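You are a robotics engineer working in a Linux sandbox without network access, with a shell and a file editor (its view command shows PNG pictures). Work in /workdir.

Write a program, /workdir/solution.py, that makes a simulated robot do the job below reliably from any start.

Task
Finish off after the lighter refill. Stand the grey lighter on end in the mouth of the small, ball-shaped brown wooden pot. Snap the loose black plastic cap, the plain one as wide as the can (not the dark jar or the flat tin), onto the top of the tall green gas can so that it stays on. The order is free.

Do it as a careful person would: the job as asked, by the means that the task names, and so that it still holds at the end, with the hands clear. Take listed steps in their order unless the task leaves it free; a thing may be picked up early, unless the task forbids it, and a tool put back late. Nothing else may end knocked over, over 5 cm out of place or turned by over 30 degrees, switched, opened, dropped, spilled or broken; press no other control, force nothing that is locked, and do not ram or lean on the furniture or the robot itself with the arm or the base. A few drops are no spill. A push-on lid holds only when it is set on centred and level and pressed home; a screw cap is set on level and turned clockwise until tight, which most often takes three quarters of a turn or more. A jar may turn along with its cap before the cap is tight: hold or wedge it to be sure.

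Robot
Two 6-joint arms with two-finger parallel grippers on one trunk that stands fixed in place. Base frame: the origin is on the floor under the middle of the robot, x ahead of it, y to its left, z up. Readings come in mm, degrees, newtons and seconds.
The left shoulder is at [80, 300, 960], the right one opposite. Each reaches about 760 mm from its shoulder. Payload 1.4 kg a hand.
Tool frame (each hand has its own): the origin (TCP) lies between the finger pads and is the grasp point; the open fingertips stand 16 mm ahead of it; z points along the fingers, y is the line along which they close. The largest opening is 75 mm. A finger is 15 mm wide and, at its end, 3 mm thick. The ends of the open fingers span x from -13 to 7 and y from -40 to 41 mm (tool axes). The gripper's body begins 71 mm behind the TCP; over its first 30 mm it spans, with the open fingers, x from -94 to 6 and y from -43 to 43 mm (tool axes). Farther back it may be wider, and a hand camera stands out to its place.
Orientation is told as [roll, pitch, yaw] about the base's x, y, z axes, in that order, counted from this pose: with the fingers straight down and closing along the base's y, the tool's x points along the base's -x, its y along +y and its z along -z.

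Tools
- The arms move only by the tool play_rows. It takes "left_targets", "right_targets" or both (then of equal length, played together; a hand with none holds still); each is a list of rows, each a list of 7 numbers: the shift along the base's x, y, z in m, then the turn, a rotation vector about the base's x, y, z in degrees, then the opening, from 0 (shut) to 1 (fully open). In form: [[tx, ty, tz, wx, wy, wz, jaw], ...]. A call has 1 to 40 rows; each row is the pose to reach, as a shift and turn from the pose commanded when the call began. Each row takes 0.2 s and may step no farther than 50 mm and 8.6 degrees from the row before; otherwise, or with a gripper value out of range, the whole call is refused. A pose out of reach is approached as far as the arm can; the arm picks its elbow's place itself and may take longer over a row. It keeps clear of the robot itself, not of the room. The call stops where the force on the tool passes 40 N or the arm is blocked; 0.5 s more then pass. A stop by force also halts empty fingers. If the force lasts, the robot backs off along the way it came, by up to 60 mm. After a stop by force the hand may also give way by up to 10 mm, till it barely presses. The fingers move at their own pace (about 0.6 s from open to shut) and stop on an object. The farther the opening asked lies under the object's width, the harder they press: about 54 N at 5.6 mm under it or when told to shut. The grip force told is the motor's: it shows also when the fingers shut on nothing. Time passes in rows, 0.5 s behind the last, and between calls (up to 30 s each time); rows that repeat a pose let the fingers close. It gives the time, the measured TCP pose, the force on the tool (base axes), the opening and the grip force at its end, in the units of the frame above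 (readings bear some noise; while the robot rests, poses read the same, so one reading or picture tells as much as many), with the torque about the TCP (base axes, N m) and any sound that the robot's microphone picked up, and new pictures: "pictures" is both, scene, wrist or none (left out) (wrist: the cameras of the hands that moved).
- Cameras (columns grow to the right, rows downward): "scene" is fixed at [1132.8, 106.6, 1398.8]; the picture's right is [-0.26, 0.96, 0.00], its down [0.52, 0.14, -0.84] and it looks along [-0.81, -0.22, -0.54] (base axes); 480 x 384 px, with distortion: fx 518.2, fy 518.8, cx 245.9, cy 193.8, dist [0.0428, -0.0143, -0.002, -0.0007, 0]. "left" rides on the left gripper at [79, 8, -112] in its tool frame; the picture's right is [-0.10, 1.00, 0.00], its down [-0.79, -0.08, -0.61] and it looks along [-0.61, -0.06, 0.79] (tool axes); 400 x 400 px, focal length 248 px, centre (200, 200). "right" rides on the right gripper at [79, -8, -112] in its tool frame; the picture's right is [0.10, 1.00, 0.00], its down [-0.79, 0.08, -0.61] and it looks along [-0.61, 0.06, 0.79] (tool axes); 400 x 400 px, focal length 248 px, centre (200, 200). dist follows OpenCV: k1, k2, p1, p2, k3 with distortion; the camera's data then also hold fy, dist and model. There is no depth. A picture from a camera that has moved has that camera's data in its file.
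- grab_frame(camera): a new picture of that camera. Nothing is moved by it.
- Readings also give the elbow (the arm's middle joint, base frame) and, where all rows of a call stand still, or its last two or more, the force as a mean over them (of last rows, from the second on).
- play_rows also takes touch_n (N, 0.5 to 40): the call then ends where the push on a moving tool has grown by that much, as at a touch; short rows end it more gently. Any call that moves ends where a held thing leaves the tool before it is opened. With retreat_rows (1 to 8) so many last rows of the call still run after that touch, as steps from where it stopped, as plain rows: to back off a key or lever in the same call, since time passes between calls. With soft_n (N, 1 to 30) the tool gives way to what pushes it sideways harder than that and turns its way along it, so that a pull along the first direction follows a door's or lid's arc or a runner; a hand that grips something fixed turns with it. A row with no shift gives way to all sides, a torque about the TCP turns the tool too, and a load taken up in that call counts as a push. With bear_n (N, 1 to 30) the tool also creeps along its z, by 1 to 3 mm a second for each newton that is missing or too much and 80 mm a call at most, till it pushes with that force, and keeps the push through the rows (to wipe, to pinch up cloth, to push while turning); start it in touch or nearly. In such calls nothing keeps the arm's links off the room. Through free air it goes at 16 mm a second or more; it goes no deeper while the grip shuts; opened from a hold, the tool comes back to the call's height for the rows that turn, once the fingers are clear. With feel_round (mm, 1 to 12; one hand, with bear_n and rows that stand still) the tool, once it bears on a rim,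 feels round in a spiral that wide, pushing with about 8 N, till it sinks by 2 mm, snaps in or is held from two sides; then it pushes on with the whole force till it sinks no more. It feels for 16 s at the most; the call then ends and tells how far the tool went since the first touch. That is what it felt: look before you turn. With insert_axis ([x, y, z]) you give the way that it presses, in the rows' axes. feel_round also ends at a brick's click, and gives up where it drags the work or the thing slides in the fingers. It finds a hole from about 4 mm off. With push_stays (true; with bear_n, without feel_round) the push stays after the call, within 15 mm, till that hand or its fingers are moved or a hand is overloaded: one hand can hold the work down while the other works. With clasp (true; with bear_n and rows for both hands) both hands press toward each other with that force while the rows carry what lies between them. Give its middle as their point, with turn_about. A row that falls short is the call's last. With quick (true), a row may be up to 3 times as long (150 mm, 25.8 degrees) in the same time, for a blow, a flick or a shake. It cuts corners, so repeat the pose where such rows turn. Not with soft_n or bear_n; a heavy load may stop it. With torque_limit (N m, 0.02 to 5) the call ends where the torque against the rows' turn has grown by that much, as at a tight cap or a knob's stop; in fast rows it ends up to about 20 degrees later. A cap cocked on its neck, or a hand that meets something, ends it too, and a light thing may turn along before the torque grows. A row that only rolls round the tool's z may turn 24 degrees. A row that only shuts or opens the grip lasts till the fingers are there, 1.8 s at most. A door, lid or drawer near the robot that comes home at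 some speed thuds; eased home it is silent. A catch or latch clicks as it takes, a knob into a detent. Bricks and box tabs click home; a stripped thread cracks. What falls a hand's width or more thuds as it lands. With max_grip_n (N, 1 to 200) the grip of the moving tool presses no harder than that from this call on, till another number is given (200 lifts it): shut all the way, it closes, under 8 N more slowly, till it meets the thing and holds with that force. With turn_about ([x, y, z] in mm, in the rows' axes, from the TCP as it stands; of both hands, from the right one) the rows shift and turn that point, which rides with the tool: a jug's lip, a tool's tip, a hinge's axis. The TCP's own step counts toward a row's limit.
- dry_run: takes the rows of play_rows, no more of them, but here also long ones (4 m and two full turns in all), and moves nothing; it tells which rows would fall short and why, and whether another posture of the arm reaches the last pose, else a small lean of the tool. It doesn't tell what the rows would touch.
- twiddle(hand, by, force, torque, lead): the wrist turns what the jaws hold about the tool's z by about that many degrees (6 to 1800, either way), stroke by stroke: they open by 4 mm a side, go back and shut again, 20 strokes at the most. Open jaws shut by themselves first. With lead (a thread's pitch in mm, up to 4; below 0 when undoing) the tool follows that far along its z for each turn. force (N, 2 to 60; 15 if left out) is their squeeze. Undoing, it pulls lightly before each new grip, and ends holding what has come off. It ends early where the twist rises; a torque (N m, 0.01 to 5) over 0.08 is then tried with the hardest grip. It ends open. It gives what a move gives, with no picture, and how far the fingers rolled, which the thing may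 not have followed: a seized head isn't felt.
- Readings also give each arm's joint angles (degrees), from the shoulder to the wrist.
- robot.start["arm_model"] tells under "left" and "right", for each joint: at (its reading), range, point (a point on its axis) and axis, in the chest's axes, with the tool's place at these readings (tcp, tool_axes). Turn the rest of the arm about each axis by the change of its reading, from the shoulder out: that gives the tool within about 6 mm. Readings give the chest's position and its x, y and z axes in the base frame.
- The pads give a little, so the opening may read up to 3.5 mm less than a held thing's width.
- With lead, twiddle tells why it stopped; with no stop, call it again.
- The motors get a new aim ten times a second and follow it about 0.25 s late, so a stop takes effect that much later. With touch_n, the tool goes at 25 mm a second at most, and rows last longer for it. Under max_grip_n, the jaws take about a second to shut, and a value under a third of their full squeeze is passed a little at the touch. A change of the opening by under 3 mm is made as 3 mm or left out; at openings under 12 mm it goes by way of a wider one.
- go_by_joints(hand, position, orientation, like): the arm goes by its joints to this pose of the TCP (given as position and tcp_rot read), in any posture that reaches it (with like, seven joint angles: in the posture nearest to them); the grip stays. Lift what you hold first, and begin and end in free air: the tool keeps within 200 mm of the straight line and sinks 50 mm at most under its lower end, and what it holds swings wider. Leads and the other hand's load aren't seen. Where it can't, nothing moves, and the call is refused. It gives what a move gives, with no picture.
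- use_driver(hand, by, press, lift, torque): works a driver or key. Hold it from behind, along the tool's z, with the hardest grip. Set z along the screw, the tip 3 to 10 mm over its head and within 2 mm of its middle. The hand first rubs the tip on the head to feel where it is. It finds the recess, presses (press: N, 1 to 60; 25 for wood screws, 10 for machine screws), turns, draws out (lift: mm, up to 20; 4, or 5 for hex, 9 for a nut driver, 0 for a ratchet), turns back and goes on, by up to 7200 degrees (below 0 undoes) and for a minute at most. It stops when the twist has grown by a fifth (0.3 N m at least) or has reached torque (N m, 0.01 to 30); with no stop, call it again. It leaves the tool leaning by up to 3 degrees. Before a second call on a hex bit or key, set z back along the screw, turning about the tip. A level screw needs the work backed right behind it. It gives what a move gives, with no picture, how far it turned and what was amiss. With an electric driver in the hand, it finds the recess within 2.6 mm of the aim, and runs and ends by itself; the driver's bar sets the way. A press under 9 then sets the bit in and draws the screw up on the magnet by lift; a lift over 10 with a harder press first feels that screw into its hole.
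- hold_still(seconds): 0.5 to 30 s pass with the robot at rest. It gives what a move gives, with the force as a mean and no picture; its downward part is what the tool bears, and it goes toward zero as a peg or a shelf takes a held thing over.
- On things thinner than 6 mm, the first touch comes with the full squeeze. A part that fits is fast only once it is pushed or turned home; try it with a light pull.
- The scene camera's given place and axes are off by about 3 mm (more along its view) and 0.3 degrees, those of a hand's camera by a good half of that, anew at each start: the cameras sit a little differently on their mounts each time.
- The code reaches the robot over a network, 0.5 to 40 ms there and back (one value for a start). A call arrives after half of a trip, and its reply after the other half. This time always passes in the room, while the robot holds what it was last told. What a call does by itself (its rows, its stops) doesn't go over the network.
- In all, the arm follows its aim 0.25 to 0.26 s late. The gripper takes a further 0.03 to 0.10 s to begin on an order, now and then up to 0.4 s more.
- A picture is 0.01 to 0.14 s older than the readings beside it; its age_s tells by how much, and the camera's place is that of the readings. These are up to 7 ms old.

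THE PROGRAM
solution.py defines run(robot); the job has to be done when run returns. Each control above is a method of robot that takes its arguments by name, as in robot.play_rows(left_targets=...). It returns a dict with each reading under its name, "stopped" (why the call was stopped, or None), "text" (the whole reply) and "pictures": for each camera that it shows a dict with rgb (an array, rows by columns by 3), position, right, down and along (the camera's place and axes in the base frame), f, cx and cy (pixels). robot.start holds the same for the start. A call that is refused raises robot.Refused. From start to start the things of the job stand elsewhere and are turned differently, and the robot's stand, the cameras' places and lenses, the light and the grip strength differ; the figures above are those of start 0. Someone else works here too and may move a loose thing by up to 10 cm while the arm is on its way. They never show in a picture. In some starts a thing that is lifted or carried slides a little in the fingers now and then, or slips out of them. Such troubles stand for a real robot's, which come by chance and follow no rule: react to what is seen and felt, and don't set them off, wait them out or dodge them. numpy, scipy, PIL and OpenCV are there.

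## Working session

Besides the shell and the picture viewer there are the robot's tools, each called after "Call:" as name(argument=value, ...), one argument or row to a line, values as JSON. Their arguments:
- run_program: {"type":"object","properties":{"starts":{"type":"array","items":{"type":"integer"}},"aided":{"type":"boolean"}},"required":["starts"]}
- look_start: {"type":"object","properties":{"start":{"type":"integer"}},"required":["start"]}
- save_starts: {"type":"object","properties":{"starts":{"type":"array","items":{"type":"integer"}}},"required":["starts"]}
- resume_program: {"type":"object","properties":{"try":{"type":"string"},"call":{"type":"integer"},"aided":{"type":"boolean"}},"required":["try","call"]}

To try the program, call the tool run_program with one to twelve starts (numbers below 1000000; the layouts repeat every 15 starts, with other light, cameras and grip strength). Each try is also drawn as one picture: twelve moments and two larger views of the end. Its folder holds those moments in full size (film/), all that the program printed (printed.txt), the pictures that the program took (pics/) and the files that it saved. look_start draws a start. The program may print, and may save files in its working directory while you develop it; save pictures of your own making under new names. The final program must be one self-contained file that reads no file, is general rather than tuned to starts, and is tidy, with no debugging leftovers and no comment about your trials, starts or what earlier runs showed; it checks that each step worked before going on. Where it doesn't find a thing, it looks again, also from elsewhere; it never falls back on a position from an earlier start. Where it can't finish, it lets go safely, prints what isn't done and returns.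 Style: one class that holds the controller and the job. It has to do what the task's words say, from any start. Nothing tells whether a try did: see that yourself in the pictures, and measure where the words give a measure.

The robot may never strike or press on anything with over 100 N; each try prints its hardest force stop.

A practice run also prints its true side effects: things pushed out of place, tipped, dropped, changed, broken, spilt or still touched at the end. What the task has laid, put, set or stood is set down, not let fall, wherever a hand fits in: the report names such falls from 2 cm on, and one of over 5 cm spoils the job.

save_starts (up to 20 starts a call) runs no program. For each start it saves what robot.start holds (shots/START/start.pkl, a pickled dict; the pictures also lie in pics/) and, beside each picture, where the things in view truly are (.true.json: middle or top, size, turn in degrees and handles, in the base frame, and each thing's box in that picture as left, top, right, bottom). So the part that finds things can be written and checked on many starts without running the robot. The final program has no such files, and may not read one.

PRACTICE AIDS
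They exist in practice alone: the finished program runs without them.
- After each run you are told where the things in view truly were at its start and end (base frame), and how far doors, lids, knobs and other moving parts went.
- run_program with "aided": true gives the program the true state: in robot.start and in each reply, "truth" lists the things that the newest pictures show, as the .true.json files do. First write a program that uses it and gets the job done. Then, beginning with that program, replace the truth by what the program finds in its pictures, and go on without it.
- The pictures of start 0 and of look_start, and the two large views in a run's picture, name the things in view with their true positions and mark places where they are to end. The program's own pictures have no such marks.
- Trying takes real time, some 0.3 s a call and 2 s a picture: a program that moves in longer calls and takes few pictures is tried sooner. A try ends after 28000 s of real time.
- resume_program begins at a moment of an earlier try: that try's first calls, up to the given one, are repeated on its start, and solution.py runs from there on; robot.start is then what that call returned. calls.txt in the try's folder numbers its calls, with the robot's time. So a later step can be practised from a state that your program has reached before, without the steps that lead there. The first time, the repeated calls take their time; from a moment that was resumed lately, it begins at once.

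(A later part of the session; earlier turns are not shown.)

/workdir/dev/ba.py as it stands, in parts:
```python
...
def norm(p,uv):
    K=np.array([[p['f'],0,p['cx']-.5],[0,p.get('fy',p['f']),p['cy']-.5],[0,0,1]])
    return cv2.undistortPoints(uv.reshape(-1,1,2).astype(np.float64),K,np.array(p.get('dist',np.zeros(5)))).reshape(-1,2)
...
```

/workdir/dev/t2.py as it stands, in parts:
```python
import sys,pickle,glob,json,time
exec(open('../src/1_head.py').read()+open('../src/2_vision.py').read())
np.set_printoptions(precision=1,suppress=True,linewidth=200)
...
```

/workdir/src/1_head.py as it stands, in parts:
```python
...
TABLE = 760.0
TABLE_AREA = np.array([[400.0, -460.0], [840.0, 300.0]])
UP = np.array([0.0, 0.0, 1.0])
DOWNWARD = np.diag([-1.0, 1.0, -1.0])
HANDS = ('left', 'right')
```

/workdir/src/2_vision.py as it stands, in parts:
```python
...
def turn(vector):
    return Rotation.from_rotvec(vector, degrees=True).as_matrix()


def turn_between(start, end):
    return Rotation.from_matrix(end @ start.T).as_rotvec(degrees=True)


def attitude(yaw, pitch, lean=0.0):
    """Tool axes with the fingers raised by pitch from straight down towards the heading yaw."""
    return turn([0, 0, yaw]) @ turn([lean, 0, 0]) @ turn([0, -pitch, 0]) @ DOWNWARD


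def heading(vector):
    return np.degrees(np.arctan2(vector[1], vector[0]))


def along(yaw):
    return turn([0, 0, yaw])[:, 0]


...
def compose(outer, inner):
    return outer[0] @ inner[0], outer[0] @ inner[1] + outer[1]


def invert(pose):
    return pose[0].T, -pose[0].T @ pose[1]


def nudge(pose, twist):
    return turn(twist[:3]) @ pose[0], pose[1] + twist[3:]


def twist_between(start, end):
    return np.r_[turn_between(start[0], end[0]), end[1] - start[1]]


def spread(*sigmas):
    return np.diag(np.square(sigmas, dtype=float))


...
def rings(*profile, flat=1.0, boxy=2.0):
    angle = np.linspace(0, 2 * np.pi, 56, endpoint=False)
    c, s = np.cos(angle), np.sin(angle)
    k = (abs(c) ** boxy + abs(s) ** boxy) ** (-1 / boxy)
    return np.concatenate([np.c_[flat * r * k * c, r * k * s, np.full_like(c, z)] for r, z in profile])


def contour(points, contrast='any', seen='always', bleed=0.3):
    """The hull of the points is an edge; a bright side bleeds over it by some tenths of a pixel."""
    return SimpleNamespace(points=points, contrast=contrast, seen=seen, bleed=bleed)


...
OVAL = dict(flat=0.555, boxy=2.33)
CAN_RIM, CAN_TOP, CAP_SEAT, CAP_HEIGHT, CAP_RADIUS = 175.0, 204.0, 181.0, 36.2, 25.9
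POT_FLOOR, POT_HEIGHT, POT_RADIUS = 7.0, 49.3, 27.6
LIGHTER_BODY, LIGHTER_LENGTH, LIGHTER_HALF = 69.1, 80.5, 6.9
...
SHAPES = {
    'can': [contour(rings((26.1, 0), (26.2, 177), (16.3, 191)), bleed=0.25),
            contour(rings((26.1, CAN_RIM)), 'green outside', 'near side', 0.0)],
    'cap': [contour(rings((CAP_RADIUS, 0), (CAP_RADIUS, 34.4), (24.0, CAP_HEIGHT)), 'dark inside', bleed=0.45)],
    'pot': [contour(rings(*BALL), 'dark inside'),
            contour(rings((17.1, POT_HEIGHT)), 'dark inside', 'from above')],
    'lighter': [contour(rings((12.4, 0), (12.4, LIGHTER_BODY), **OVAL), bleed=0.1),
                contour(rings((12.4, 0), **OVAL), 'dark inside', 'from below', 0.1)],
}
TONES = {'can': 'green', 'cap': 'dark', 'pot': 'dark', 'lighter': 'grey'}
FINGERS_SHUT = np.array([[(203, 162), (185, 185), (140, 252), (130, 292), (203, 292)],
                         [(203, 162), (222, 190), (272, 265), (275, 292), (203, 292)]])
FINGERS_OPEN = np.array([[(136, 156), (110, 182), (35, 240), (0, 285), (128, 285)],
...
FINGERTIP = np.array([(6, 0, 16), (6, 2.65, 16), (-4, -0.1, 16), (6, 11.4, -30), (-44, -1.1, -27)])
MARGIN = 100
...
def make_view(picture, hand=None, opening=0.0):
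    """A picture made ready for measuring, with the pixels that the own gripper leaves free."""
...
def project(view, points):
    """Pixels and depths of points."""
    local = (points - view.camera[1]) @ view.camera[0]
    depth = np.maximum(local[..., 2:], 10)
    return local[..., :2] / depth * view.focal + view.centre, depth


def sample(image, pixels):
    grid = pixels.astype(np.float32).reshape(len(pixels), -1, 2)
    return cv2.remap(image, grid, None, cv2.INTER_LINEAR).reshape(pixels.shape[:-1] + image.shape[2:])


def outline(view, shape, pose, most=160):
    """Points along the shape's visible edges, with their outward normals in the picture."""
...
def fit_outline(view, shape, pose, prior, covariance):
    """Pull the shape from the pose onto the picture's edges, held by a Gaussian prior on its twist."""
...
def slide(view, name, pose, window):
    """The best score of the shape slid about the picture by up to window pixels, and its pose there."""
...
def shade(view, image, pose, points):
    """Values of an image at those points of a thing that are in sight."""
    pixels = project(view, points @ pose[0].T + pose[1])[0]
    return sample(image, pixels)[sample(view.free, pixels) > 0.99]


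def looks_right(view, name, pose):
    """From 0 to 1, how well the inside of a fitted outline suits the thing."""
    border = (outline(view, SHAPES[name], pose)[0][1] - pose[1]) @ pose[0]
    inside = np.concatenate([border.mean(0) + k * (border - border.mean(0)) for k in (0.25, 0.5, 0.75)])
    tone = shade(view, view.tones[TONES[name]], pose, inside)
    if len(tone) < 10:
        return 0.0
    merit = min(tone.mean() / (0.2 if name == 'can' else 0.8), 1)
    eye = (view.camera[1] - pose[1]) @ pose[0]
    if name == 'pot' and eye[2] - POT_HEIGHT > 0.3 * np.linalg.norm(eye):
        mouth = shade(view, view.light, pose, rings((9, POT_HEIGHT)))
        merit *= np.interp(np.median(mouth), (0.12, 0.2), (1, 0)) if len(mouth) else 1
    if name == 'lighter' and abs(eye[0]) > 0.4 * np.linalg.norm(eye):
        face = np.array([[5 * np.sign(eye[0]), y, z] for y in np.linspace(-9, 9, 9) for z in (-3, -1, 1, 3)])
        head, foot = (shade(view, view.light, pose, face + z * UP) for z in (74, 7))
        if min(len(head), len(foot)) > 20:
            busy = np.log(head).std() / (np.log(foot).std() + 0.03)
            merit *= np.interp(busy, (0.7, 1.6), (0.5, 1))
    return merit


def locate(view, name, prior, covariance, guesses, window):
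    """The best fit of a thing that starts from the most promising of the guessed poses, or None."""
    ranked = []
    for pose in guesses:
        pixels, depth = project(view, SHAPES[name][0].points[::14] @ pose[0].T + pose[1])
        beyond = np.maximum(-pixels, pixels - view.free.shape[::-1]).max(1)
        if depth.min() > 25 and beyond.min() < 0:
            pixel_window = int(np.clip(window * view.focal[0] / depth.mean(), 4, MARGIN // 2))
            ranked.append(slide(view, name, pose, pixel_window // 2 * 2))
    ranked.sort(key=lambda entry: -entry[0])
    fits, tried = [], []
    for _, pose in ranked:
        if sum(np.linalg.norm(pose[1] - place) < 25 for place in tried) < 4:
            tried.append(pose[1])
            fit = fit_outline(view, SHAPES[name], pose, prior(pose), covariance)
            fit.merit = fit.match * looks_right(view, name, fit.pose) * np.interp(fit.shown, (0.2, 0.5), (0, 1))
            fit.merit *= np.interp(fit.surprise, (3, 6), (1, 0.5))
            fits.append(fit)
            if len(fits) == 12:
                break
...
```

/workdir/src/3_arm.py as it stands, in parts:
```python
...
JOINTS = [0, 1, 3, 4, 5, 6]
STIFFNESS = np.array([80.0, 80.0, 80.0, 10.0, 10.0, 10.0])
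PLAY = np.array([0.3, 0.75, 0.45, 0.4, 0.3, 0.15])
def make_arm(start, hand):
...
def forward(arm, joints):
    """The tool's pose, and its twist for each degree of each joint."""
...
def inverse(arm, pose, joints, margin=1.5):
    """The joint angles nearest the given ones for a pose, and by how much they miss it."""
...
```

```bash
cd /workdir/src && python - <<'E'
s=open('2_vision.py').read()
s=s.replace("""                contour(rings((12.4, 0), **OVAL), 'dark inside', 'from below', 0.1)],
}
TONES = {'can': 'green', 'cap': 'dark', 'pot': 'dark', 'lighter': 'grey'}
""","""                contour(rings((12.4, 0), **OVAL), 'dark inside', 'from below', 0.1)],
    'torch': [contour(rings((10.0, 0), (10.0, 115.0)), 'dark inside')],
}
TONES = {'can': 'green', 'cap': 'dark', 'pot': 'dark', 'lighter': 'grey', 'torch': 'dark'}
""")
a=s.index("def looks_right"); 
s=s[:a]+'''def looks_right(view, name, pose):
    """From 0 to 1, how well the inside of a fitted outline suits the thing."""
    border = (outline(view, SHAPES[name], pose)[0][1] - pose[1]) @ pose[0]
    middle = border.mean(0)
    inside = np.concatenate([middle + k * (border - middle) for k in (0.25, 0.5, 0.75)])
    tone = shade(view, view.tones[TONES[name]], pose, inside)
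    if len(tone) < 10:
        return 0.0
    merit = min(tone.mean() / (0.2 if name == 'can' else 0.8), 1)
    eye = (view.camera[1] - pose[1]) @ pose[0] - middle
    eye /= np.linalg.norm(eye)
    if name == 'pot' and eye[2] > 0.4:
        mouth = shade(view, view.light, pose, rings((9, POT_HEIGHT)))
        merit *= np.interp(np.median(mouth), (0.12, 0.2), (1, 0)) if len(mouth) else 1
    if name == 'lighter' and abs(eye[0]) > 0.45:
        face = np.array([[5 * np.sign(eye[0]), y, z] for y in np.linspace(-9, 9, 9) for z in (-3, -1, 1, 3)])
        head, foot = (shade(view, view.light, pose, face + z * UP) for z in (74, 7))
        if min(len(head), len(foot)) > 20:
            busy = np.log(head).std() / (np.log(foot).std() + 0.03)
            merit *= np.interp(busy, (0.7, 1.6), (0.5, 1))
    return merit


def locate(view, name, guesses, window, expect):
    """The best fit of a thing from the most promising guessed poses; expect gives a guess its prior."""
    ranked = []
    for pose in guesses:
        pixels, depth = project(view, SHAPES[name][0].points[::14] @ pose[0].T + pose[1])
        beyond = np.maximum(-pixels, pixels - view.free.shape[::-1]).max(1)
        if depth.min() > 15 and beyond.min() < 0:
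            pixel_window = int(np.clip(window * view.focal[0] / depth.mean(), 4, MARGIN // 2))
            ranked.append(slide(view, name, pose, pixel_window // 2 * 2))
    ranked.sort(key=lambda entry: -entry[0])
    fits, tried = [], []
    for _, pose in ranked:
        if len(fits) < 12 and sum(np.linalg.norm(pose[1] - place) < 25 for place in tried) < 4:
            tried.append(pose[1])
            prior = expect(pose)
            fit = fit_outline(view, SHAPES[name], pose, prior.pose, prior.covariance)
            fit.prior = prior
            fit.merit = fit.match * looks_right(view, name, fit.pose) * np.interp(fit.shown, (0.15, 0.4), (0, 1))
            fit.merit *= np.interp(fit.surprise, (3.5, 7), (1, 0.4))
            fits.append(fit)
    return max(fits, key=lambda fit: fit.merit, default=SimpleNamespace(merit=0.0, shown=0.0))


def measure_mount(picture, camera, opening):
    """Where the open fingertips appear in the tool frame, seen by a camera at its told place in it."""
    view = make_view(picture)
    view.camera, view.free[192:] = camera, 0
    shape = [contour((FINGERTIP + [0, opening / 2, 0]) * [1, side, 1], 'dark inside') for side in (-1, 1)]
    prior, covariance = (np.eye(3), np.zeros(3)), spread(0.15, 0.15, 0.15, 1.8, 1.8, 1.8)
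    starts = [(np.eye(3), camera[0] @ [x, y, 0]) for x in (-2.5, 0, 2.5) for y in (-2.5, 0, 2.5)]
    return max((fit_outline(view, shape, pose, prior, covariance) for pose in starts), key=lambda fit: fit.match)


def bare_table(view, xs, ys):
    """For each point of a grid on the table, its distance from the border of the widest plain patch."""
    pixels = project(view, np.stack([*np.meshgrid(xs, ys, indexing='ij'), np.full((len(xs), len(ys)), TABLE)], 2))[0]
    smooth = cv2.GaussianBlur(view.image, (0, 0), 1.5)
    slope = np.hypot(*(cv2.Sobel(smooth, cv2.CV_32F, *order) / 8 for order in ((1, 0), (0, 1)))).max(2)
    plain = np.pad((sample(slope, pixels) < 0.07) & (sample(view.free, pixels) > 0.99), 1)
    count, labels = cv2.connectedComponents(plain.astype(np.uint8), connectivity=4)
    weight = np.bincount(labels.ravel(), np.pad(sample(view.light, pixels), 1).ravel() ** 3 * plain.ravel(), count)
    patch = (plain & (labels == weight.argmax())).astype(np.uint8)
    return cv2.distanceTransform(patch, cv2.DIST_L2, 5)[1:-1, 1:-1] * (xs[1] - xs[0])
'''
open('2_vision.py','w').write(s)
E
cat >> 3_arm.py <<'E'

def hand_balls(hand, opening):
    """Balls (x, y, z, radius) in the tool frame that cover the fingers, the gripper, the wrist and the camera."""
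    w, lens = opening / 2, 7.5 if hand == 'left' else -7.5
    chains = [[(-44, 0, -110, 36), (-44, 0, -230, 38)], [(6, 0, -110, 12), (79, lens, -112, 12), (79, lens, -112, 18)]]
    for side in (-1, 1):
        chains += [np.array(chain) * [1, side, 1, 1] for chain in (
            [(5, w + 1, 15, 1.5), (-3, w + 1, 15, 1.5), (-42, w + 4, -27, 4), (-88, w + 8, -50, 7), (-88, 37, -76, 6),
             (-88, 37, -95, 6), (0, 37, -95, 6)],
            [(5, w + 1, 15, 1.5), (1, w + 6, -30, 6), (2, w + 11, -64, 11), (-88, w + 8, -58, 9)])]
    return np.concatenate([np.linspace(a, b, 7) for chain in chains for a, b in zip(chain, chain[1:])])


def clearance(balls, middle, radius, top):
    """The least distance from the balls to an upright cylinder."""
    side, above = np.hypot(*(balls[:, :2] - middle[:2]).T) - radius, balls[:, 2] - top
    distance = np.hypot(np.maximum(side, 0), np.maximum(above, 0)) + np.minimum(np.maximum(side, above), 0)
    return (distance - balls[:, 3]).min()


def between(start, end, mm, degrees):
    """Poses along the straight way from one pose to another, no farther apart than given."""
    twist = twist_between(start, end)
    count = int(max(np.linalg.norm(twist[:3]) / degrees, np.linalg.norm(twist[3:]) / mm)) + 1
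    return [nudge(start, twist * (i + 1) / count) for i in range(count)]


def shifted(pose, back=0.0, up=0.0):
    """A tool pose drawn back against its heading and raised."""
    return pose[0], pose[1] - back * along(heading(pose[0][:, 1]) - 90) + up * UP


def pinch(point, yaw, pitch, lean=0.0):
    """The tool pose with the pads over the point and the lowest corner of the fingertips at its height."""
    axes = attitude(yaw, pitch, lean)
    offset = axes @ PAD
    offset[2] = min((axes @ corner)[2] for corner in ((6, 0, 16), (-4, 0, 16)))
    return axes, point - offset


def standing(point, height=0.0):
    return np.eye(3), np.array([point[0], point[1], TABLE + 0.4 + height])


def lying(point, yaw, radius):
    return turn([0, 0, yaw]) @ turn([0, 90, 0]), np.array([point[0], point[1], TABLE + 0.4 + radius])


def on_axis(pose, distance):
    return pose[1] + distance * pose[0][:, 2]

E
sed -i 's/^PLAY = .*/&\nPAD = np.array([3.0, 0.0, 12.0])/' 3_arm.py
cat > 4_job.py <<'E'

SLOTS = {'left': slice(0, 12), 'right': slice(12, 24), 'scene': slice(24, 30),
         **{name: slice(30 + 3 * i, 33 + 3 * i) for i, name in enumerate(SHAPES)}}
JOINT_ERROR = spread(1.2, 2.5, 3.5, 4.0, 2.5, 2.5)
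LOCAL_ERROR = spread(0.7, 0.7, 0.7, 3.0, 3.0, 3.0)
UNKNOWN_PLACE = spread(15.0, 60.0, 60.0)
TRACK_MERIT = {'can': 0.45, 'cap': 0.55, 'pot': 0.5, 'lighter': 0.5, 'torch': 0.55}
SEARCH_MERIT = {'can': 0.55, 'cap': 0.8, 'pot': 0.62, 'lighter': 0.62, 'torch': 0.65}
BULK = {'can': (27, CAN_TOP), 'cap': (27, CAP_HEIGHT), 'pot': (28, POT_HEIGHT), 'lighter': (13, LIGHTER_LENGTH),
        'torch': (12, 116)}
GRIP_FORCE = {'cap': 8, 'lighter': 20}
GRIP_WIDTH = {'cap': (38, 58), 'lighter': (18, 28)}
OPENING = {'cap': 75, 'lighter': 38}
VANTAGES = {
    'right': [(470, -90, 1020, 25, 20), (450, -250, 1000, 0, 5), (450, -220, 1020, 5, 22), (440, -20, 1040, 30, 24)],
    'left': [(400, 200, 1040, -25, 18), (440, 90, 1040, -30, 24)]}


class Job:
    """The controller and the job. A RuntimeError means that a step has to be tried again."""

    def __init__(self, robot):
        self.robot, self.reading = robot, robot.start
        self.arms = {hand: make_arm(robot.start, hand) for hand in HANDS}
        self.state = np.zeros(30 + 3 * len(SHAPES))
        self.covariance = np.eye(len(self.state))
        self.covariance[SLOTS['scene'], SLOTS['scene']] = spread(0.25, 0.25, 0.25, 3.5, 3.5, 3.5)
        for hand, arm in self.arms.items():
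            self.covariance[SLOTS[hand], SLOTS[hand]] = np.diag(np.r_[JOINT_ERROR.diagonal(), LOCAL_ERROR.diagonal()])
            arm.lag, arm.jaw, arm.load, arm.grip = np.zeros(6), 1.0, None, None
            arm.mount, arm.mount_match = (np.eye(3), np.zeros(3)), 0.5
        self.places = {}
        self.random = np.random.default_rng(0)
        self.snapped = self.stood = False
        self.presses = 0

    # Where the hands are

    def joints(self, hand):
        return np.array(self.reading[hand + '_joint angles'])[JOINTS]

    def opening(self, hand):
        return self.reading[hand + '_grip_width']

    def read_pose(self, hand):
        axes = Rotation.from_euler('xyz', self.reading[hand + '_tcp_rot'], degrees=True).as_matrix() @ DOWNWARD
        return axes, np.array(self.reading[hand + '_position'], float)

    def error_map(self, hand, joints):
        """From a hand's slot of the state (joint offsets, then a local rest) to its twist off the readings."""
        return np.c_[forward(self.arms[hand], joints)[1], np.eye(6)]

    def tool(self, hand):
        """The best estimate of the true tool pose."""
        return nudge(self.read_pose(hand), self.error_map(hand, self.joints(hand)) @ self.state[SLOTS[hand]])

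    def solve(self, hand, pose, joints=None, margin=1.5):
        """The joint readings that give a true tool pose, or None if it is out of reach."""
        arm, now = self.arms[hand], self.joints(hand)
        if joints is None:
            seed = np.r_[heading(pose[1] - arm.points[0]), arm.home[1:]]
            joints = inverse(arm, pose, seed)[0]
        misfit = twist_between(forward(arm, now)[0], self.read_pose(hand))
        error = self.error_map(hand, joints) @ self.state[SLOTS[hand]]
        joints, miss = inverse(arm, nudge(nudge(pose, -error), -misfit), joints, margin)
        return joints if miss < 1.5 else None

    # Moving

    def drive(self, hand, path, **options):
        """Play a path of joint angles, each led by the play that friction takes up."""
        arm, start = self.arms[hand], self.joints(hand)
        origin, lag, before, rows = forward(arm, start + arm.lag)[0], arm.lag, start, []
        for joints in path:
            lag, before = np.clip(lag + 12 * (joints - before), -PLAY, PLAY), joints
            twist = twist_between(origin, forward(arm, joints + lag)[0])
            rows.append([*(twist[3:] / 1000), *twist[:3], arm.jaw])
        self.reading = self.robot.play_rows(**{hand + '_targets': np.array(rows).tolist()}, **options)
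        self.snapped |= 'snap' in str(self.reading.get('heard'))
        arm.lag = np.clip(before + lag - self.joints(hand), -PLAY, PLAY)

        kept = np.exp(-np.linalg.norm(self.joints(hand) - start) / 60)
        local = slice(SLOTS[hand].start + 6, SLOTS[hand].stop)
        self.state[local] *= kept
        self.covariance[local] *= kept
        self.covariance[:, local] *= kept
        self.covariance[local, local] += (1.02 - kept ** 2) * LOCAL_ERROR

        least = GRIP_WIDTH[arm.load][0] - 6 if arm.load else 0
        if self.reading['stopped']:
            arm.lag = np.zeros(6)
        if arm.load and (self.opening(hand) < least or 'le' in str(self.reading['stopped']).split('XX')[1:]):
            name, arm.load = arm.load, None
            raise RuntimeError(f'the {name} slipped out of the fingers')
        if self.reading['stopped']:
            raise RuntimeError(f'the {hand} arm was stopped: {self.reading["stopped"]}')

    def trace(self, hand, goals, mm=22, degrees=5):
        """Poses and joint angles along straight lines through the goals, or None if the arm can't follow."""
        pose, joints, steps = self.tool(hand), self.joints(hand), []
        for goal in goals:
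            for pose in between(pose, goal, mm, degrees):
                reached = self.solve(hand, pose, joints)
                if reached is None and steps:
                    return None
                joints = joints if reached is None else reached
                steps.append((pose, joints))
        return steps if reached is not None else None

    def move(self, hand, *goals, mm=22):
        steps = self.trace(hand, goals, mm)
        if steps is None:
            raise RuntimeError(f'the {hand} arm cannot reach')
        for first in range(0, len(steps), 40):
            self.drive(hand, [joints for _, joints in steps[first:first + 40]])

    def set_jaw(self, hand, width, force=200):
        self.arms[hand].jaw = width / 75
        self.drive(hand, [self.joints(hand)] * 3, max_grip_n=force)

    def room(self, hand, pose, joints, opening, ignore=()):
        """The least clearance of the arm and its load from the known things and of the camera from the table."""
        arm, balls = self.arms[hand], hand_balls(hand, opening)
        if arm.load:
            radius, length = BULK[arm.load]
            balls = np.r_[balls, [(*on_axis(arm.grip, z), radius) for z in np.linspace(radius / 2, length - radius / 2, 5)]]
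        balls[:, :3] = balls[:, :3] @ pose[0].T + pose[1]
        least = (balls[:, 2] - balls[:, 3])[balls[:, 3] == 18].min() - TABLE + 4
        for name, place in self.places.items():
            if name not in ignore:
                radius, length = BULK[name]
                upright = abs(place[0][2, 2]) > 0.7
                for z in (length / 2,) if upright else np.linspace(10, length - 10, 3):
                    middle = on_axis(place, z)
                    top = middle[2] + (length / 2 if upright else min(radius, place[1][2] - TABLE))
                    least = min(least, clearance(balls, middle, radius, top))
        return least

    def feasible(self, hand, poses, opening, ignore=(), margin=4):
        """The least clearance over some poses, or minus infinity if one is out of easy reach."""
        least = np.inf
        for pose in poses:
            joints = self.solve(hand, pose, margin=margin)
            if joints is None:
                return -np.inf
            least = min(least, self.room(hand, pose, joints, opening, ignore))
        return least

    def travel(self, hand, goal, height=0.0):
        """Go to a pose by the simplest way that keeps clear of the known things, no lower than height between."""
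        here, shoulder, opening = self.tool(hand), self.arms[hand].points[0], self.opening(hand)
        enough = min(25, 0.9 * min(self.room(hand, pose, None, opening) for pose in (here, goal)))
        routes = [[goal]] if height <= min(here[1][2], goal[1][2]) else []
        for inward in (0, 60):
            for level in sorted({max(height, z) for z in (min(here[1][2], goal[1][2]), 870, 930, 980, 1020, 1060)}):
                corners = [(pose[0], np.r_[pose[1][:2], max(level, pose[1][2])]) for pose in (here, goal)]
                vias = [(axes, point - inward * along(heading(point - shoulder))) for axes, point in corners]
                routes.append([*vias, goal])
                if level > here[1][2] + 20:
                    routes.append([(here[0], np.r_[vias[0][1][:2], level]), (goal[0], np.r_[vias[1][1][:2], level]), goal])
        best = (-np.inf, None)
        for route in routes:
            steps = self.trace(hand, route, mm=30, degrees=8)
            if steps:
                least = min(self.room(hand, *step, opening) for step in steps)
                best = max(best, (least, route), key=lambda entry: entry[0])
                if least >= enough:
                    break
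        if best[0] < min(enough, 5):
            raise RuntimeError(f'the {hand} arm finds no free way')
        self.move(hand, *best[1])

    def settle(self, hand, aim, check, point, directions, tolerance, slack):
        """Bring a point of the tool to where aim() has it, finely along two directions, looking after each step."""
        for attempt in range(7):
            check()
            goal, here = aim(), self.tool(hand)
            miss = goal[0] @ point + goal[1] - here[0] @ point - here[1]
            fine = directions @ miss
            rest = np.linalg.norm(miss - fine @ directions)
            if abs(fine).max() < tolerance * (1 + 0.15 * attempt) and rest < slack:
                return
            if abs(fine).max() > 4.5 or rest > slack or np.linalg.norm(turn_between(here[0], goal[0])) > 4:
                self.move(hand, goal, mm=8)
                continue
            wrist = forward(self.arms[hand], self.joints(hand))[1][:, 3:5]
            effect = directions @ (wrist[3:] + np.radians(np.cross(wrist[:3].T, here[0] @ point)).T)
            step = np.linalg.solve(effect.T @ effect + 0.2 * np.eye(2), effect.T @ fine)
            step = np.sign(step) * np.maximum(abs(step) - 0.12, 0)
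            self.drive(hand, [self.joints(hand) + np.r_[0, 0, 0, step, 0]])
        raise RuntimeError(f'the {hand} hand does not settle')

    # Looking

    def look(self, camera):
        picture = self.robot.grab_frame(camera=camera)['pictures'][camera]
        if camera == 'scene':
            view = make_view(picture)
            view.told = view.camera
            return view
        arm, view = self.arms[camera], make_view(picture, camera, self.opening(camera))
        told = compose(invert(self.read_pose(camera)), view.camera)
        if self.opening(camera) > 73 and arm.mount_match < 0.9:
            fit = measure_mount(picture, told, self.opening(camera))
            if fit.match > arm.mount_match:
                arm.mount, arm.mount_match = invert(fit.pose), fit.match
        view.in_tool = compose(arm.mount, told)
        if arm.load:
            self.check_grip(view)
        return view

    def check_grip(self, view):
        """Measure how the load sits in the fingers, then keep it out of the search for other things."""
        arm = self.arms[view.hand]
        view.camera = view.in_tool
        prior = SimpleNamespace(pose=arm.grip, covariance=spread(2, 5, 2, 3, 1, 3))
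        fit = locate(view, arm.load, self.scatter(prior, 8, 2), 8, lambda pose: prior)
        if fit.merit > 0.45:
            arm.grip = fit.pose
        pixels = project(view, SHAPES[arm.load][0].points @ arm.grip[0].T + arm.grip[1])[0]
        cover = cv2.fillConvexPoly(np.zeros_like(view.free), cv2.convexHull(pixels.astype(np.int32)), 1)
        view.free, view.maps = view.free * (1 - cv2.dilate(cover, np.ones((7, 7)))), {}

    def scatter(self, prior, count, scale=1):
        draws = self.random.multivariate_normal(np.zeros(6), prior.covariance, count)
        return [prior.pose] + [nudge(prior.pose, scale * twist) for twist in draws]

    def aim_camera(self, view):
        if view.hand:
            view.camera = compose(self.tool(view.hand), view.in_tool)
        else:
            view.camera = nudge(view.told, self.state[SLOTS['scene']])

    def expectation(self, view, name, pose, anew=False):
        """How far off a thing at the pose may appear, given all that is uncertain about it and the camera."""
        link, covariance = np.zeros((6, len(self.state))), self.covariance.copy()
        link[2:5, SLOTS[name]] = np.eye(3)
        if anew:
            covariance[SLOTS[name]] = covariance[:, SLOTS[name]] = 0
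            covariance[SLOTS[name], SLOTS[name]] = UNKNOWN_PLACE
        pivot = self.tool(view.hand)[1] if view.hand else view.camera[1]
        lever = -np.eye(6)
        lever[3:, :3] = np.radians(np.cross(pose[1] - pivot, np.eye(3))).T
        own = self.error_map(view.hand, self.joints(view.hand)) if view.hand else np.eye(6)
        link[:, SLOTS[view.hand or 'scene']] = lever @ own
        tilt = 1.2 if name == 'lighter' or pose[1][2] > TABLE + 100 else 0.4
        noise = spread(tilt, tilt, 1, 0.5, 0.5, 0.5)
        sight = pose[1] - view.camera[1]
        noise[3:, 3:] += np.outer(sight, sight) * (3e-5 * np.linalg.norm(sight) + 0.003) ** 2
        return SimpleNamespace(pose=pose, link=link, state=covariance, covariance=link @ covariance @ link.T + noise)

    def learn(self, name, fit):
        """Condition the hands' errors and the things' places on a fit."""
        prior = fit.prior
        gain = prior.state @ prior.link.T @ np.linalg.inv(prior.covariance)
        self.covariance = prior.state - gain @ (prior.covariance - fit.covariance) @ gain.T
        self.covariance = (self.covariance + self.covariance.T) / 2
        change = gain @ fit.twist
        self.state[:30] += change[:30]
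        self.places[name] = prior.pose
        for other, pose in self.places.items():
            self.places[other] = nudge(pose, np.r_[0, 0, change[SLOTS[other]], 0])

    def track(self, view, name):
        """Confirm a thing at its known place."""
        self.aim_camera(view)
        prior = self.expectation(view, name, self.places[name])
        doubt = np.sqrt(prior.covariance.diagonal()[3:].max())
        fit = locate(view, name, self.scatter(prior, 24 if doubt > 8 else 3), 2.5 * doubt + 4, lambda pose: prior)
        if fit.merit > TRACK_MERIT[name] and fit.surprise < 5:
            self.learn(name, fit)
            return True
        return False

    def search(self, view, name, near=None, reach=130):
        """Look for a thing all over the table, or within reach of a point."""
        self.aim_camera(view)
        spots = np.stack(np.meshgrid(*(np.arange(low + 20, high, 45) for low, high in TABLE_AREA.T)), 2).reshape(-1, 2)
        if near is not None:
            spots = spots[np.hypot(*(spots - near[:2]).T) < reach + 30]
        if name == 'lighter':
            guesses = [lying(spot, yaw, LIGHTER_HALF) for spot in spots for yaw in range(0, 360, 10)]
        else:
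            guesses = [standing(spot) for spot in spots]
        if view.hand and name != 'lighter':
            guesses = [pose for guess in guesses for pose in self.scatter(SimpleNamespace(
                pose=guess, covariance=self.expectation(view, name, guess).covariance * np.outer(*[[1, 1, 0, 0, 0, 1]] * 2)), 4)]

        def expect(pose):
            rest = lying(pose[1], heading(pose[0][:, 2]), LIGHTER_HALF) if name == 'lighter' else standing(pose[1])
            return self.expectation(view, name, rest, anew=True)

        fit = locate(view, name, guesses, 28, expect)
        if fit.merit < SEARCH_MERIT[name]:
            return False
        if any(np.hypot(*(fit.pose[1] - pose[1])[:2]) < 30 for other, pose in self.places.items() if other != name):
            return False
        self.learn(name, fit)
        return True

    def observe(self, camera, wanted=()):
        """Take a picture, confirm the known things in it and seek the wanted ones. Returns those seen."""
        view = self.view = self.look(camera)
        seen = [name for name in SHAPES if name in self.places and self.track(view, name)]
        for name in wanted:
            if name not in seen and self.search(view, name, self.places[name][1] if name in self.places else None):
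                seen.append(name)
        return seen

    def watch(self, hand, name):
        """Look at a thing that the hand is about to work on; it has to be where it was."""
        before = self.places[name][1]
        if name not in self.observe(hand, [name]):
            self.forget(name)
            raise RuntimeError(f'the {name} is not where it was')
        if np.linalg.norm(self.places[name][1] - before) > 20:
            raise RuntimeError(f'the {name} has moved')

    def forget(self, name):
        self.places.pop(name, None)

    def overlook(self, hand, vantage, wanted=()):
        if not self.arms[hand].load and self.opening(hand) < 73:
            self.set_jaw(hand, 75)
        self.travel(hand, (attitude(*vantage[3:]), np.array(vantage[:3], float)), height=930)
        return self.observe(hand, wanted)

    def find(self, name):
        """Make sure that a thing's place is known, looking from one place after another."""
        if name in self.places or name != 'lighter' and name in self.observe('scene', [name]):
            return
        for hand in HANDS[::-1]:
            if not self.arms[hand].load:
                for vantage in VANTAGES[hand]:
                    if name in self.overlook(hand, vantage, [other for other in ('can', name) if other not in self.places]):
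                        return
                self.park(hand)
        raise RuntimeError(f'the {name} is not to be seen')

    def park(self, hand):
        side = 1 if hand == 'left' else -1
        self.travel(hand, (attitude(0, 5), np.array([380.0, 300 * side, 1000.0])), height=930)

    # Grasping

    def take(self, hand, name, grasp, standoffs, tolerance):
        """Come at a thing by steps, correcting by sight, then grip it and lift it a little."""
        arm = self.arms[hand]
        self.travel(hand, shifted(grasp(), *standoffs[0]), height=TABLE + 110)
        self.watch(hand, name)
        self.set_jaw(hand, OPENING[name])
        for standoff in standoffs[1:]:
            self.move(hand, shifted(grasp(), *standoff), mm=15)
            self.watch(hand, name)
        across = grasp()[0][:, 1] * [1, 1, 0]
        self.settle(hand, grasp, lambda: self.watch(hand, name), PAD, np.array([across, UP]), tolerance, 4.0)
        grip = compose(invert(self.tool(hand)), self.places[name])
        self.set_jaw(hand, 0, GRIP_FORCE[name])
        if not GRIP_WIDTH[name][0] < self.opening(hand) < GRIP_WIDTH[name][1]:
            self.release(hand, OPENING[name])
            self.forget(name)
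            raise RuntimeError(f'the fingers missed the {name}')
        arm.load, arm.grip = name, (grip[0], grip[1] - [0, on_axis(grip, BULK[name][1] / 2)[1], 0])
        self.forget(name)
        self.move(hand, shifted(self.tool(hand), up=30), mm=10)
        self.look(hand)

    def release(self, hand, width, back=0.0, up=50.0):
        """Open the fingers and take them away. What they held is taken to stay where it is."""
        arm = self.arms[hand]
        name, arm.load = arm.load, None
        self.set_jaw(hand, width)
        self.move(hand, shifted(self.tool(hand), back, up), mm=12)

    def assume(self, name, pose, doubt):
        self.places[name] = pose
        self.covariance[SLOTS[name]] = self.covariance[:, SLOTS[name]] = 0
        self.covariance[SLOTS[name], SLOTS[name]] = spread(doubt, doubt, doubt)

    def holder(self, name):
        return next((hand for hand in HANDS if self.arms[hand].load == name), None)

    def bearing(self, hand, point):
        return heading(point - self.arms[hand].points[0])

    def holding_at(self, hand, point, yaw):
        """The tool pose at the given heading that has its load upright with its foot at the point."""
        axes, foot = self.arms[hand].grip
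        axis = axes[:, 2]
        pitch = np.degrees(np.arctan2(-axis[0], -axis[2]))
        lean = np.degrees(np.arcsin(axis[1]))
        tool = attitude(yaw, pitch, lean)
        return tool, point - tool @ foot

    # The cap

    def cap_grasp(self, yaw, pitch):
        return pinch(self.places['cap'][1] + 12 * UP, yaw, pitch)

    def fetch_cap(self):
        self.find('can')
        self.find('cap')
        can, cap, plans = self.places['can'][1], self.places['cap'][1], []
        for hand in HANDS:
            for pitch in (42, 47, 51, 54):
                over = [pinch(can + (CAP_SEAT + z) * UP, self.bearing(hand, can), pitch) for z in (12, 45)]
                if self.feasible(hand, over, 75, ('can', 'cap'), 3) > 0:
                    for swing in (0, -15, 15, -30, 30):
                        yaw = self.bearing(hand, cap) + swing
                        grasp = self.cap_grasp(yaw, pitch)
                        room = self.feasible(hand, [grasp, shifted(grasp, 25, 60)], 75, ('cap',), 3)
                        plans.append((min(room, 18) - 0.05 * abs(swing) - 0.05 * pitch + 3 * (hand == 'right'), hand, yaw, pitch))
        merit, hand, yaw, pitch = max(plans, default=(-np.inf,) * 4)
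        if merit < 0:
            raise RuntimeError('the cap is out of reach')
        self.prepare(hand)
        self.take(hand, 'cap', lambda: self.cap_grasp(yaw, pitch), [(35, 75), (10, 40), (0, 0)], 2.5)

    def prepare(self, hand):
        """Get the other arm out of the way, and have this one's camera measured against the can."""
        other = HANDS[hand == 'left']
        if abs(self.tool(other)[1][1]) < 260 or self.tool(other)[1][0] > 430:
            self.park(other)
        if self.covariance.diagonal()[SLOTS[hand]][:6].sum() > 0.5 * JOINT_ERROR.trace():
            self.overlook(hand, VANTAGES[hand][0], ['can'])

    def seat_cap(self, hand):
        self.find('can')

        def over(height, back=0.0):
            can = self.places['can'][1]
            return shifted(self.holding_at(hand, can + height * UP, self.bearing(hand, can)), back)

        self.travel(hand, over(CAN_TOP + 6, 75), height=TABLE + 110)
        self.watch(hand, 'can')
        self.move(hand, over(CAN_TOP + 9, 10), mm=15)
        self.watch(hand, 'can')
        for height, tolerance in ((CAP_SEAT + 17, 1.6), (CAP_SEAT + 3.5, 1.0)):
            self.move(hand, over(height), mm=6)
            self.settle(hand, lambda: over(height), lambda: self.watch(hand, 'can'), self.arms[hand].grip[1],
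                        np.eye(3)[:2], tolerance, 2.5)
        self.release(hand, 75, 55, 25)
        self.assume('cap', standing(self.places['can'][1], CAP_SEAT), 1.5)
        self.watch(hand, 'cap')

    def press_cap(self):
        """One short push with the shut fingertips; the joints are bent for it just as the force will bend them back."""
        can, plans = self.places['can'][1], []
        top = CAP_SEAT + CAP_HEIGHT + 1
        for hand in HANDS:
            yaw = self.bearing(hand, can)
            plans += [(pitch, hand, yaw) for pitch in range(16, 62, 3) if self.feasible(
                hand, [pinch(can + (top + z) * UP, yaw, pitch) for z in (0, 25)], 0, ('can', 'cap'), 3) > 0][:1]
        if not plans:
            raise RuntimeError('the can is out of reach')
        pitch, hand, yaw = min(plans)
        axes, tip = attitude(yaw, pitch), np.array([5.0, 0.0, 16.0])

        def over(height):
            return axes, self.places['cap'][1] + (CAP_HEIGHT + height) * UP - axes @ tip

        def check():
            self.watch(hand, 'can')

        self.prepare(hand)
        self.travel(hand, shifted(over(25), 30), height=TABLE + 240)
        self.watch(hand, 'cap')
        self.set_jaw(hand, 0)
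        self.move(hand, over(18), mm=12)
        while not self.snapped and self.presses < 5:
            check()
            self.move(hand, over(5), mm=6)
            self.settle(hand, lambda: over(5), check, tip, np.eye(3)[:2], 1.2, 2.5)
            joints, here = self.joints(hand), self.tool(hand)
            jacobian = forward(self.arms[hand], joints)[1]
            sink = np.degrees(jacobian[5] + np.radians(np.cross(jacobian[:3].T, here[0] @ tip))[:, 2]) / 1000
            force = 14 + 4 * self.presses
            rise = self.solve(hand, shifted(here, up=12), joints)
            shares = (0.25, 0.5, 0.75, 1, 1, 0.65, 0.3) if self.presses else (0.33, 0.67, 1, 1, 0.5)
            self.presses += 1
            self.drive(hand, [joints - np.degrees(sink * force * share / STIFFNESS) for share in shares] + [joints, rise])
        self.move(hand, shifted(over(25), 30))
        self.set_jaw(hand, 75)
        self.watch(hand, 'cap')
        self.park(hand)
        if not self.snapped:
            raise RuntimeError('the cap does not snap')

    def advance_cap(self):
        if self.holder('cap'):
            self.seat_cap(self.holder('cap'))
        elif 'cap' in self.places and self.places['cap'][1][2] > TABLE + 100:
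            self.press_cap()
        else:
            self.fetch_cap()
        return self.snapped

    # The lighter

    def lighter_grasp(self, pose, distance, flip, pitch, lean):
        return pinch(on_axis(pose, distance) - 4.3 * UP, heading(pose[0][:, 2]) + flip, pitch, lean)

    def fetch_lighter(self):
        """Take the lighter so that it can be stood up, or else so that it can be laid down in a better way."""
        hand = 'right'
        self.find('lighter')
        self.prepare(hand)
        place, plans = self.places['lighter'], []
        ways = [(52, 0, pitch, 0) for pitch in (-24, -22, -20)]
        ways += [(41, flip, pitch, lean) for flip in (0, 180) for pitch in (48, 42, 30, 15, 0) for lean in (0, 5, -5, 9, -9)]
        for way in ways:
            grasp = self.lighter_grasp(place, *way)
            room = self.feasible(hand, [grasp, shifted(grasp, 0, 50)], OPENING['lighter'], ('lighter',), 2.5)
            if room > 3:
                plans.append((min(room, 12) - 0.5 * abs(way[3]) + 0.02 * abs(way[2]) + 20 * (way[2] < 0), way))
        if not plans:
            raise RuntimeError('the lighter is out of reach')
        way = max(plans)[1]
        if way[2] >= 0:
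            self.lay_spot = self.plan_lay(hand, compose(invert(self.lighter_grasp(place, *way)), place))
        self.set_jaw(hand, OPENING['lighter'])
        self.take(hand, 'lighter', lambda: self.lighter_grasp(self.places['lighter'], *way),
                  [(25 * (way[2] > 20), 65), (0, 25), (0, 4)], 0.9)

    def plan_lay(self, hand, grip):
        """A bare place and a heading at which the lighter can be laid down and then taken for standing it up."""
        self.overlook(hand, VANTAGES[hand][1], ['pot'])
        self.aim_camera(self.view)
        xs, ys = np.arange(400.0, 620, 2), np.arange(-470.0, -40, 2)
        bare, options = bare_table(self.view, xs, ys), []
        for i in range(10, 76, 5):
            for j in range(25, len(ys) - 25, 10):
                for yaw in (90, 75, 105, 60, -90, -75, -60):
                    ends = [np.round([i, j] + z / 2 * along(yaw)[:2]).astype(int) for z in (-35, 0, 35)]
                    margin = min(bare[tuple(end)] for end in ends)
                    if margin > 20:
                        cost = 0.3 * (xs[i] - 400) + 0.05 * abs(ys[j] + 260) - min(margin, 45) + 10 * (yaw < 0)
                        options.append((cost, xs[i], ys[j], yaw))
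        for margin, least in ((8, 22), (4, 10)):
            for _, x, y, yaw in sorted(options):
                pose = lying([x, y, 0] - 40 * along(yaw), yaw, LIGHTER_HALF)
                poses = [self.lighter_grasp(pose, 52, 0, -22, 0), compose(pose, invert(grip))]
                poses += [shifted(tool, up=65) for tool in poses]
                if self.feasible(hand, poses, OPENING['lighter'], ('lighter',), margin) > least - 4:
                    return pose
        raise RuntimeError('there is no room to turn the lighter')

    def lay_lighter(self, hand):
        arm, spot = self.arms[hand], self.lay_spot

        def over(height):
            return shifted(compose(spot, invert(arm.grip)), up=height)

        self.travel(hand, over(35))
        self.observe(hand)
        self.move(hand, over(-2.5), mm=6)
        self.release(hand, OPENING['lighter'] + 6, 15, 55)
        self.assume('lighter', spot, 5)
        self.watch(hand, 'lighter')

    def stand_lighter(self, hand):
        self.find('pot')
        arm, pot = self.arms[hand], self.places['pot'][1]
        plans = []
        for swing in (0, 15, -15, 30, -30, 45, -45):
            yaw = self.bearing(hand, pot) + swing
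            poses = [shifted(self.holding_at(hand, pot + z * UP, yaw), back) for z, back in ((POT_FLOOR, 0), (65, 0), (65, 50))]
            plans.append((min(self.feasible(hand, poses, 40, ('pot',), 3), 18) - 0.05 * abs(swing), yaw))
        room, yaw = max(plans)
        if room < 0:
            raise RuntimeError('the pot is out of reach')

        def over(height, back=0.0):
            return shifted(self.holding_at(hand, self.places['pot'][1] + height * UP, yaw), back)

        self.travel(hand, over(POT_HEIGHT + 12, 55))
        self.watch(hand, 'pot')
        directions = np.array([along(yaw), along(yaw + 90)])
        for height, tolerance in ((POT_HEIGHT + 7, 1.5), (POT_FLOOR + 14, 1.8)):
            self.move(hand, over(height), mm=10)
            self.settle(hand, lambda: over(height), lambda: self.watch(hand, 'pot'), arm.grip[1], directions, tolerance, 3.5)
        self.move(hand, over(POT_FLOOR - 1), mm=5)
        self.observe(hand)
        self.release(hand, 55, 65, 20)
        self.observe(hand)
        self.stood = True

    def advance_lighter(self):
        hand = self.holder('lighter')
        if not hand:
            self.fetch_lighter()
        elif self.arms[hand].grip[0][2, 2] < -0.2:
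            self.stand_lighter(hand)
        else:
            self.lay_lighter(hand)
        return self.stood

    # The whole job

    def persist(self, advance):
        setbacks = 0
        for _ in range(20):
            try:
                if advance():
                    return True
            except (RuntimeError, self.robot.Refused) as trouble:
                print('setback:', trouble)
                setbacks += 1
                if setbacks > 1:
                    break
        return False

    def run(self):
        self.observe('scene', ['can', 'pot', 'cap', 'torch'])
        self.overlook('right', VANTAGES['right'][0], ['can', 'pot', 'cap', 'torch', 'lighter'])
        self.persist(self.advance_cap)
        self.persist(self.advance_lighter)
        self.park('right')


def run(robot):
    Job(robot).run()
E
python - <<'E'
import json,glob
for f in glob.glob('/workdir/shots/*/pics/*.true.json'):
    t=json.load(open(f)); t=t['things'] if isinstance(t,dict) else t
    for x in t:
        if 'torch' in x['name']: print(x)
E
```

```text
(no output)
```

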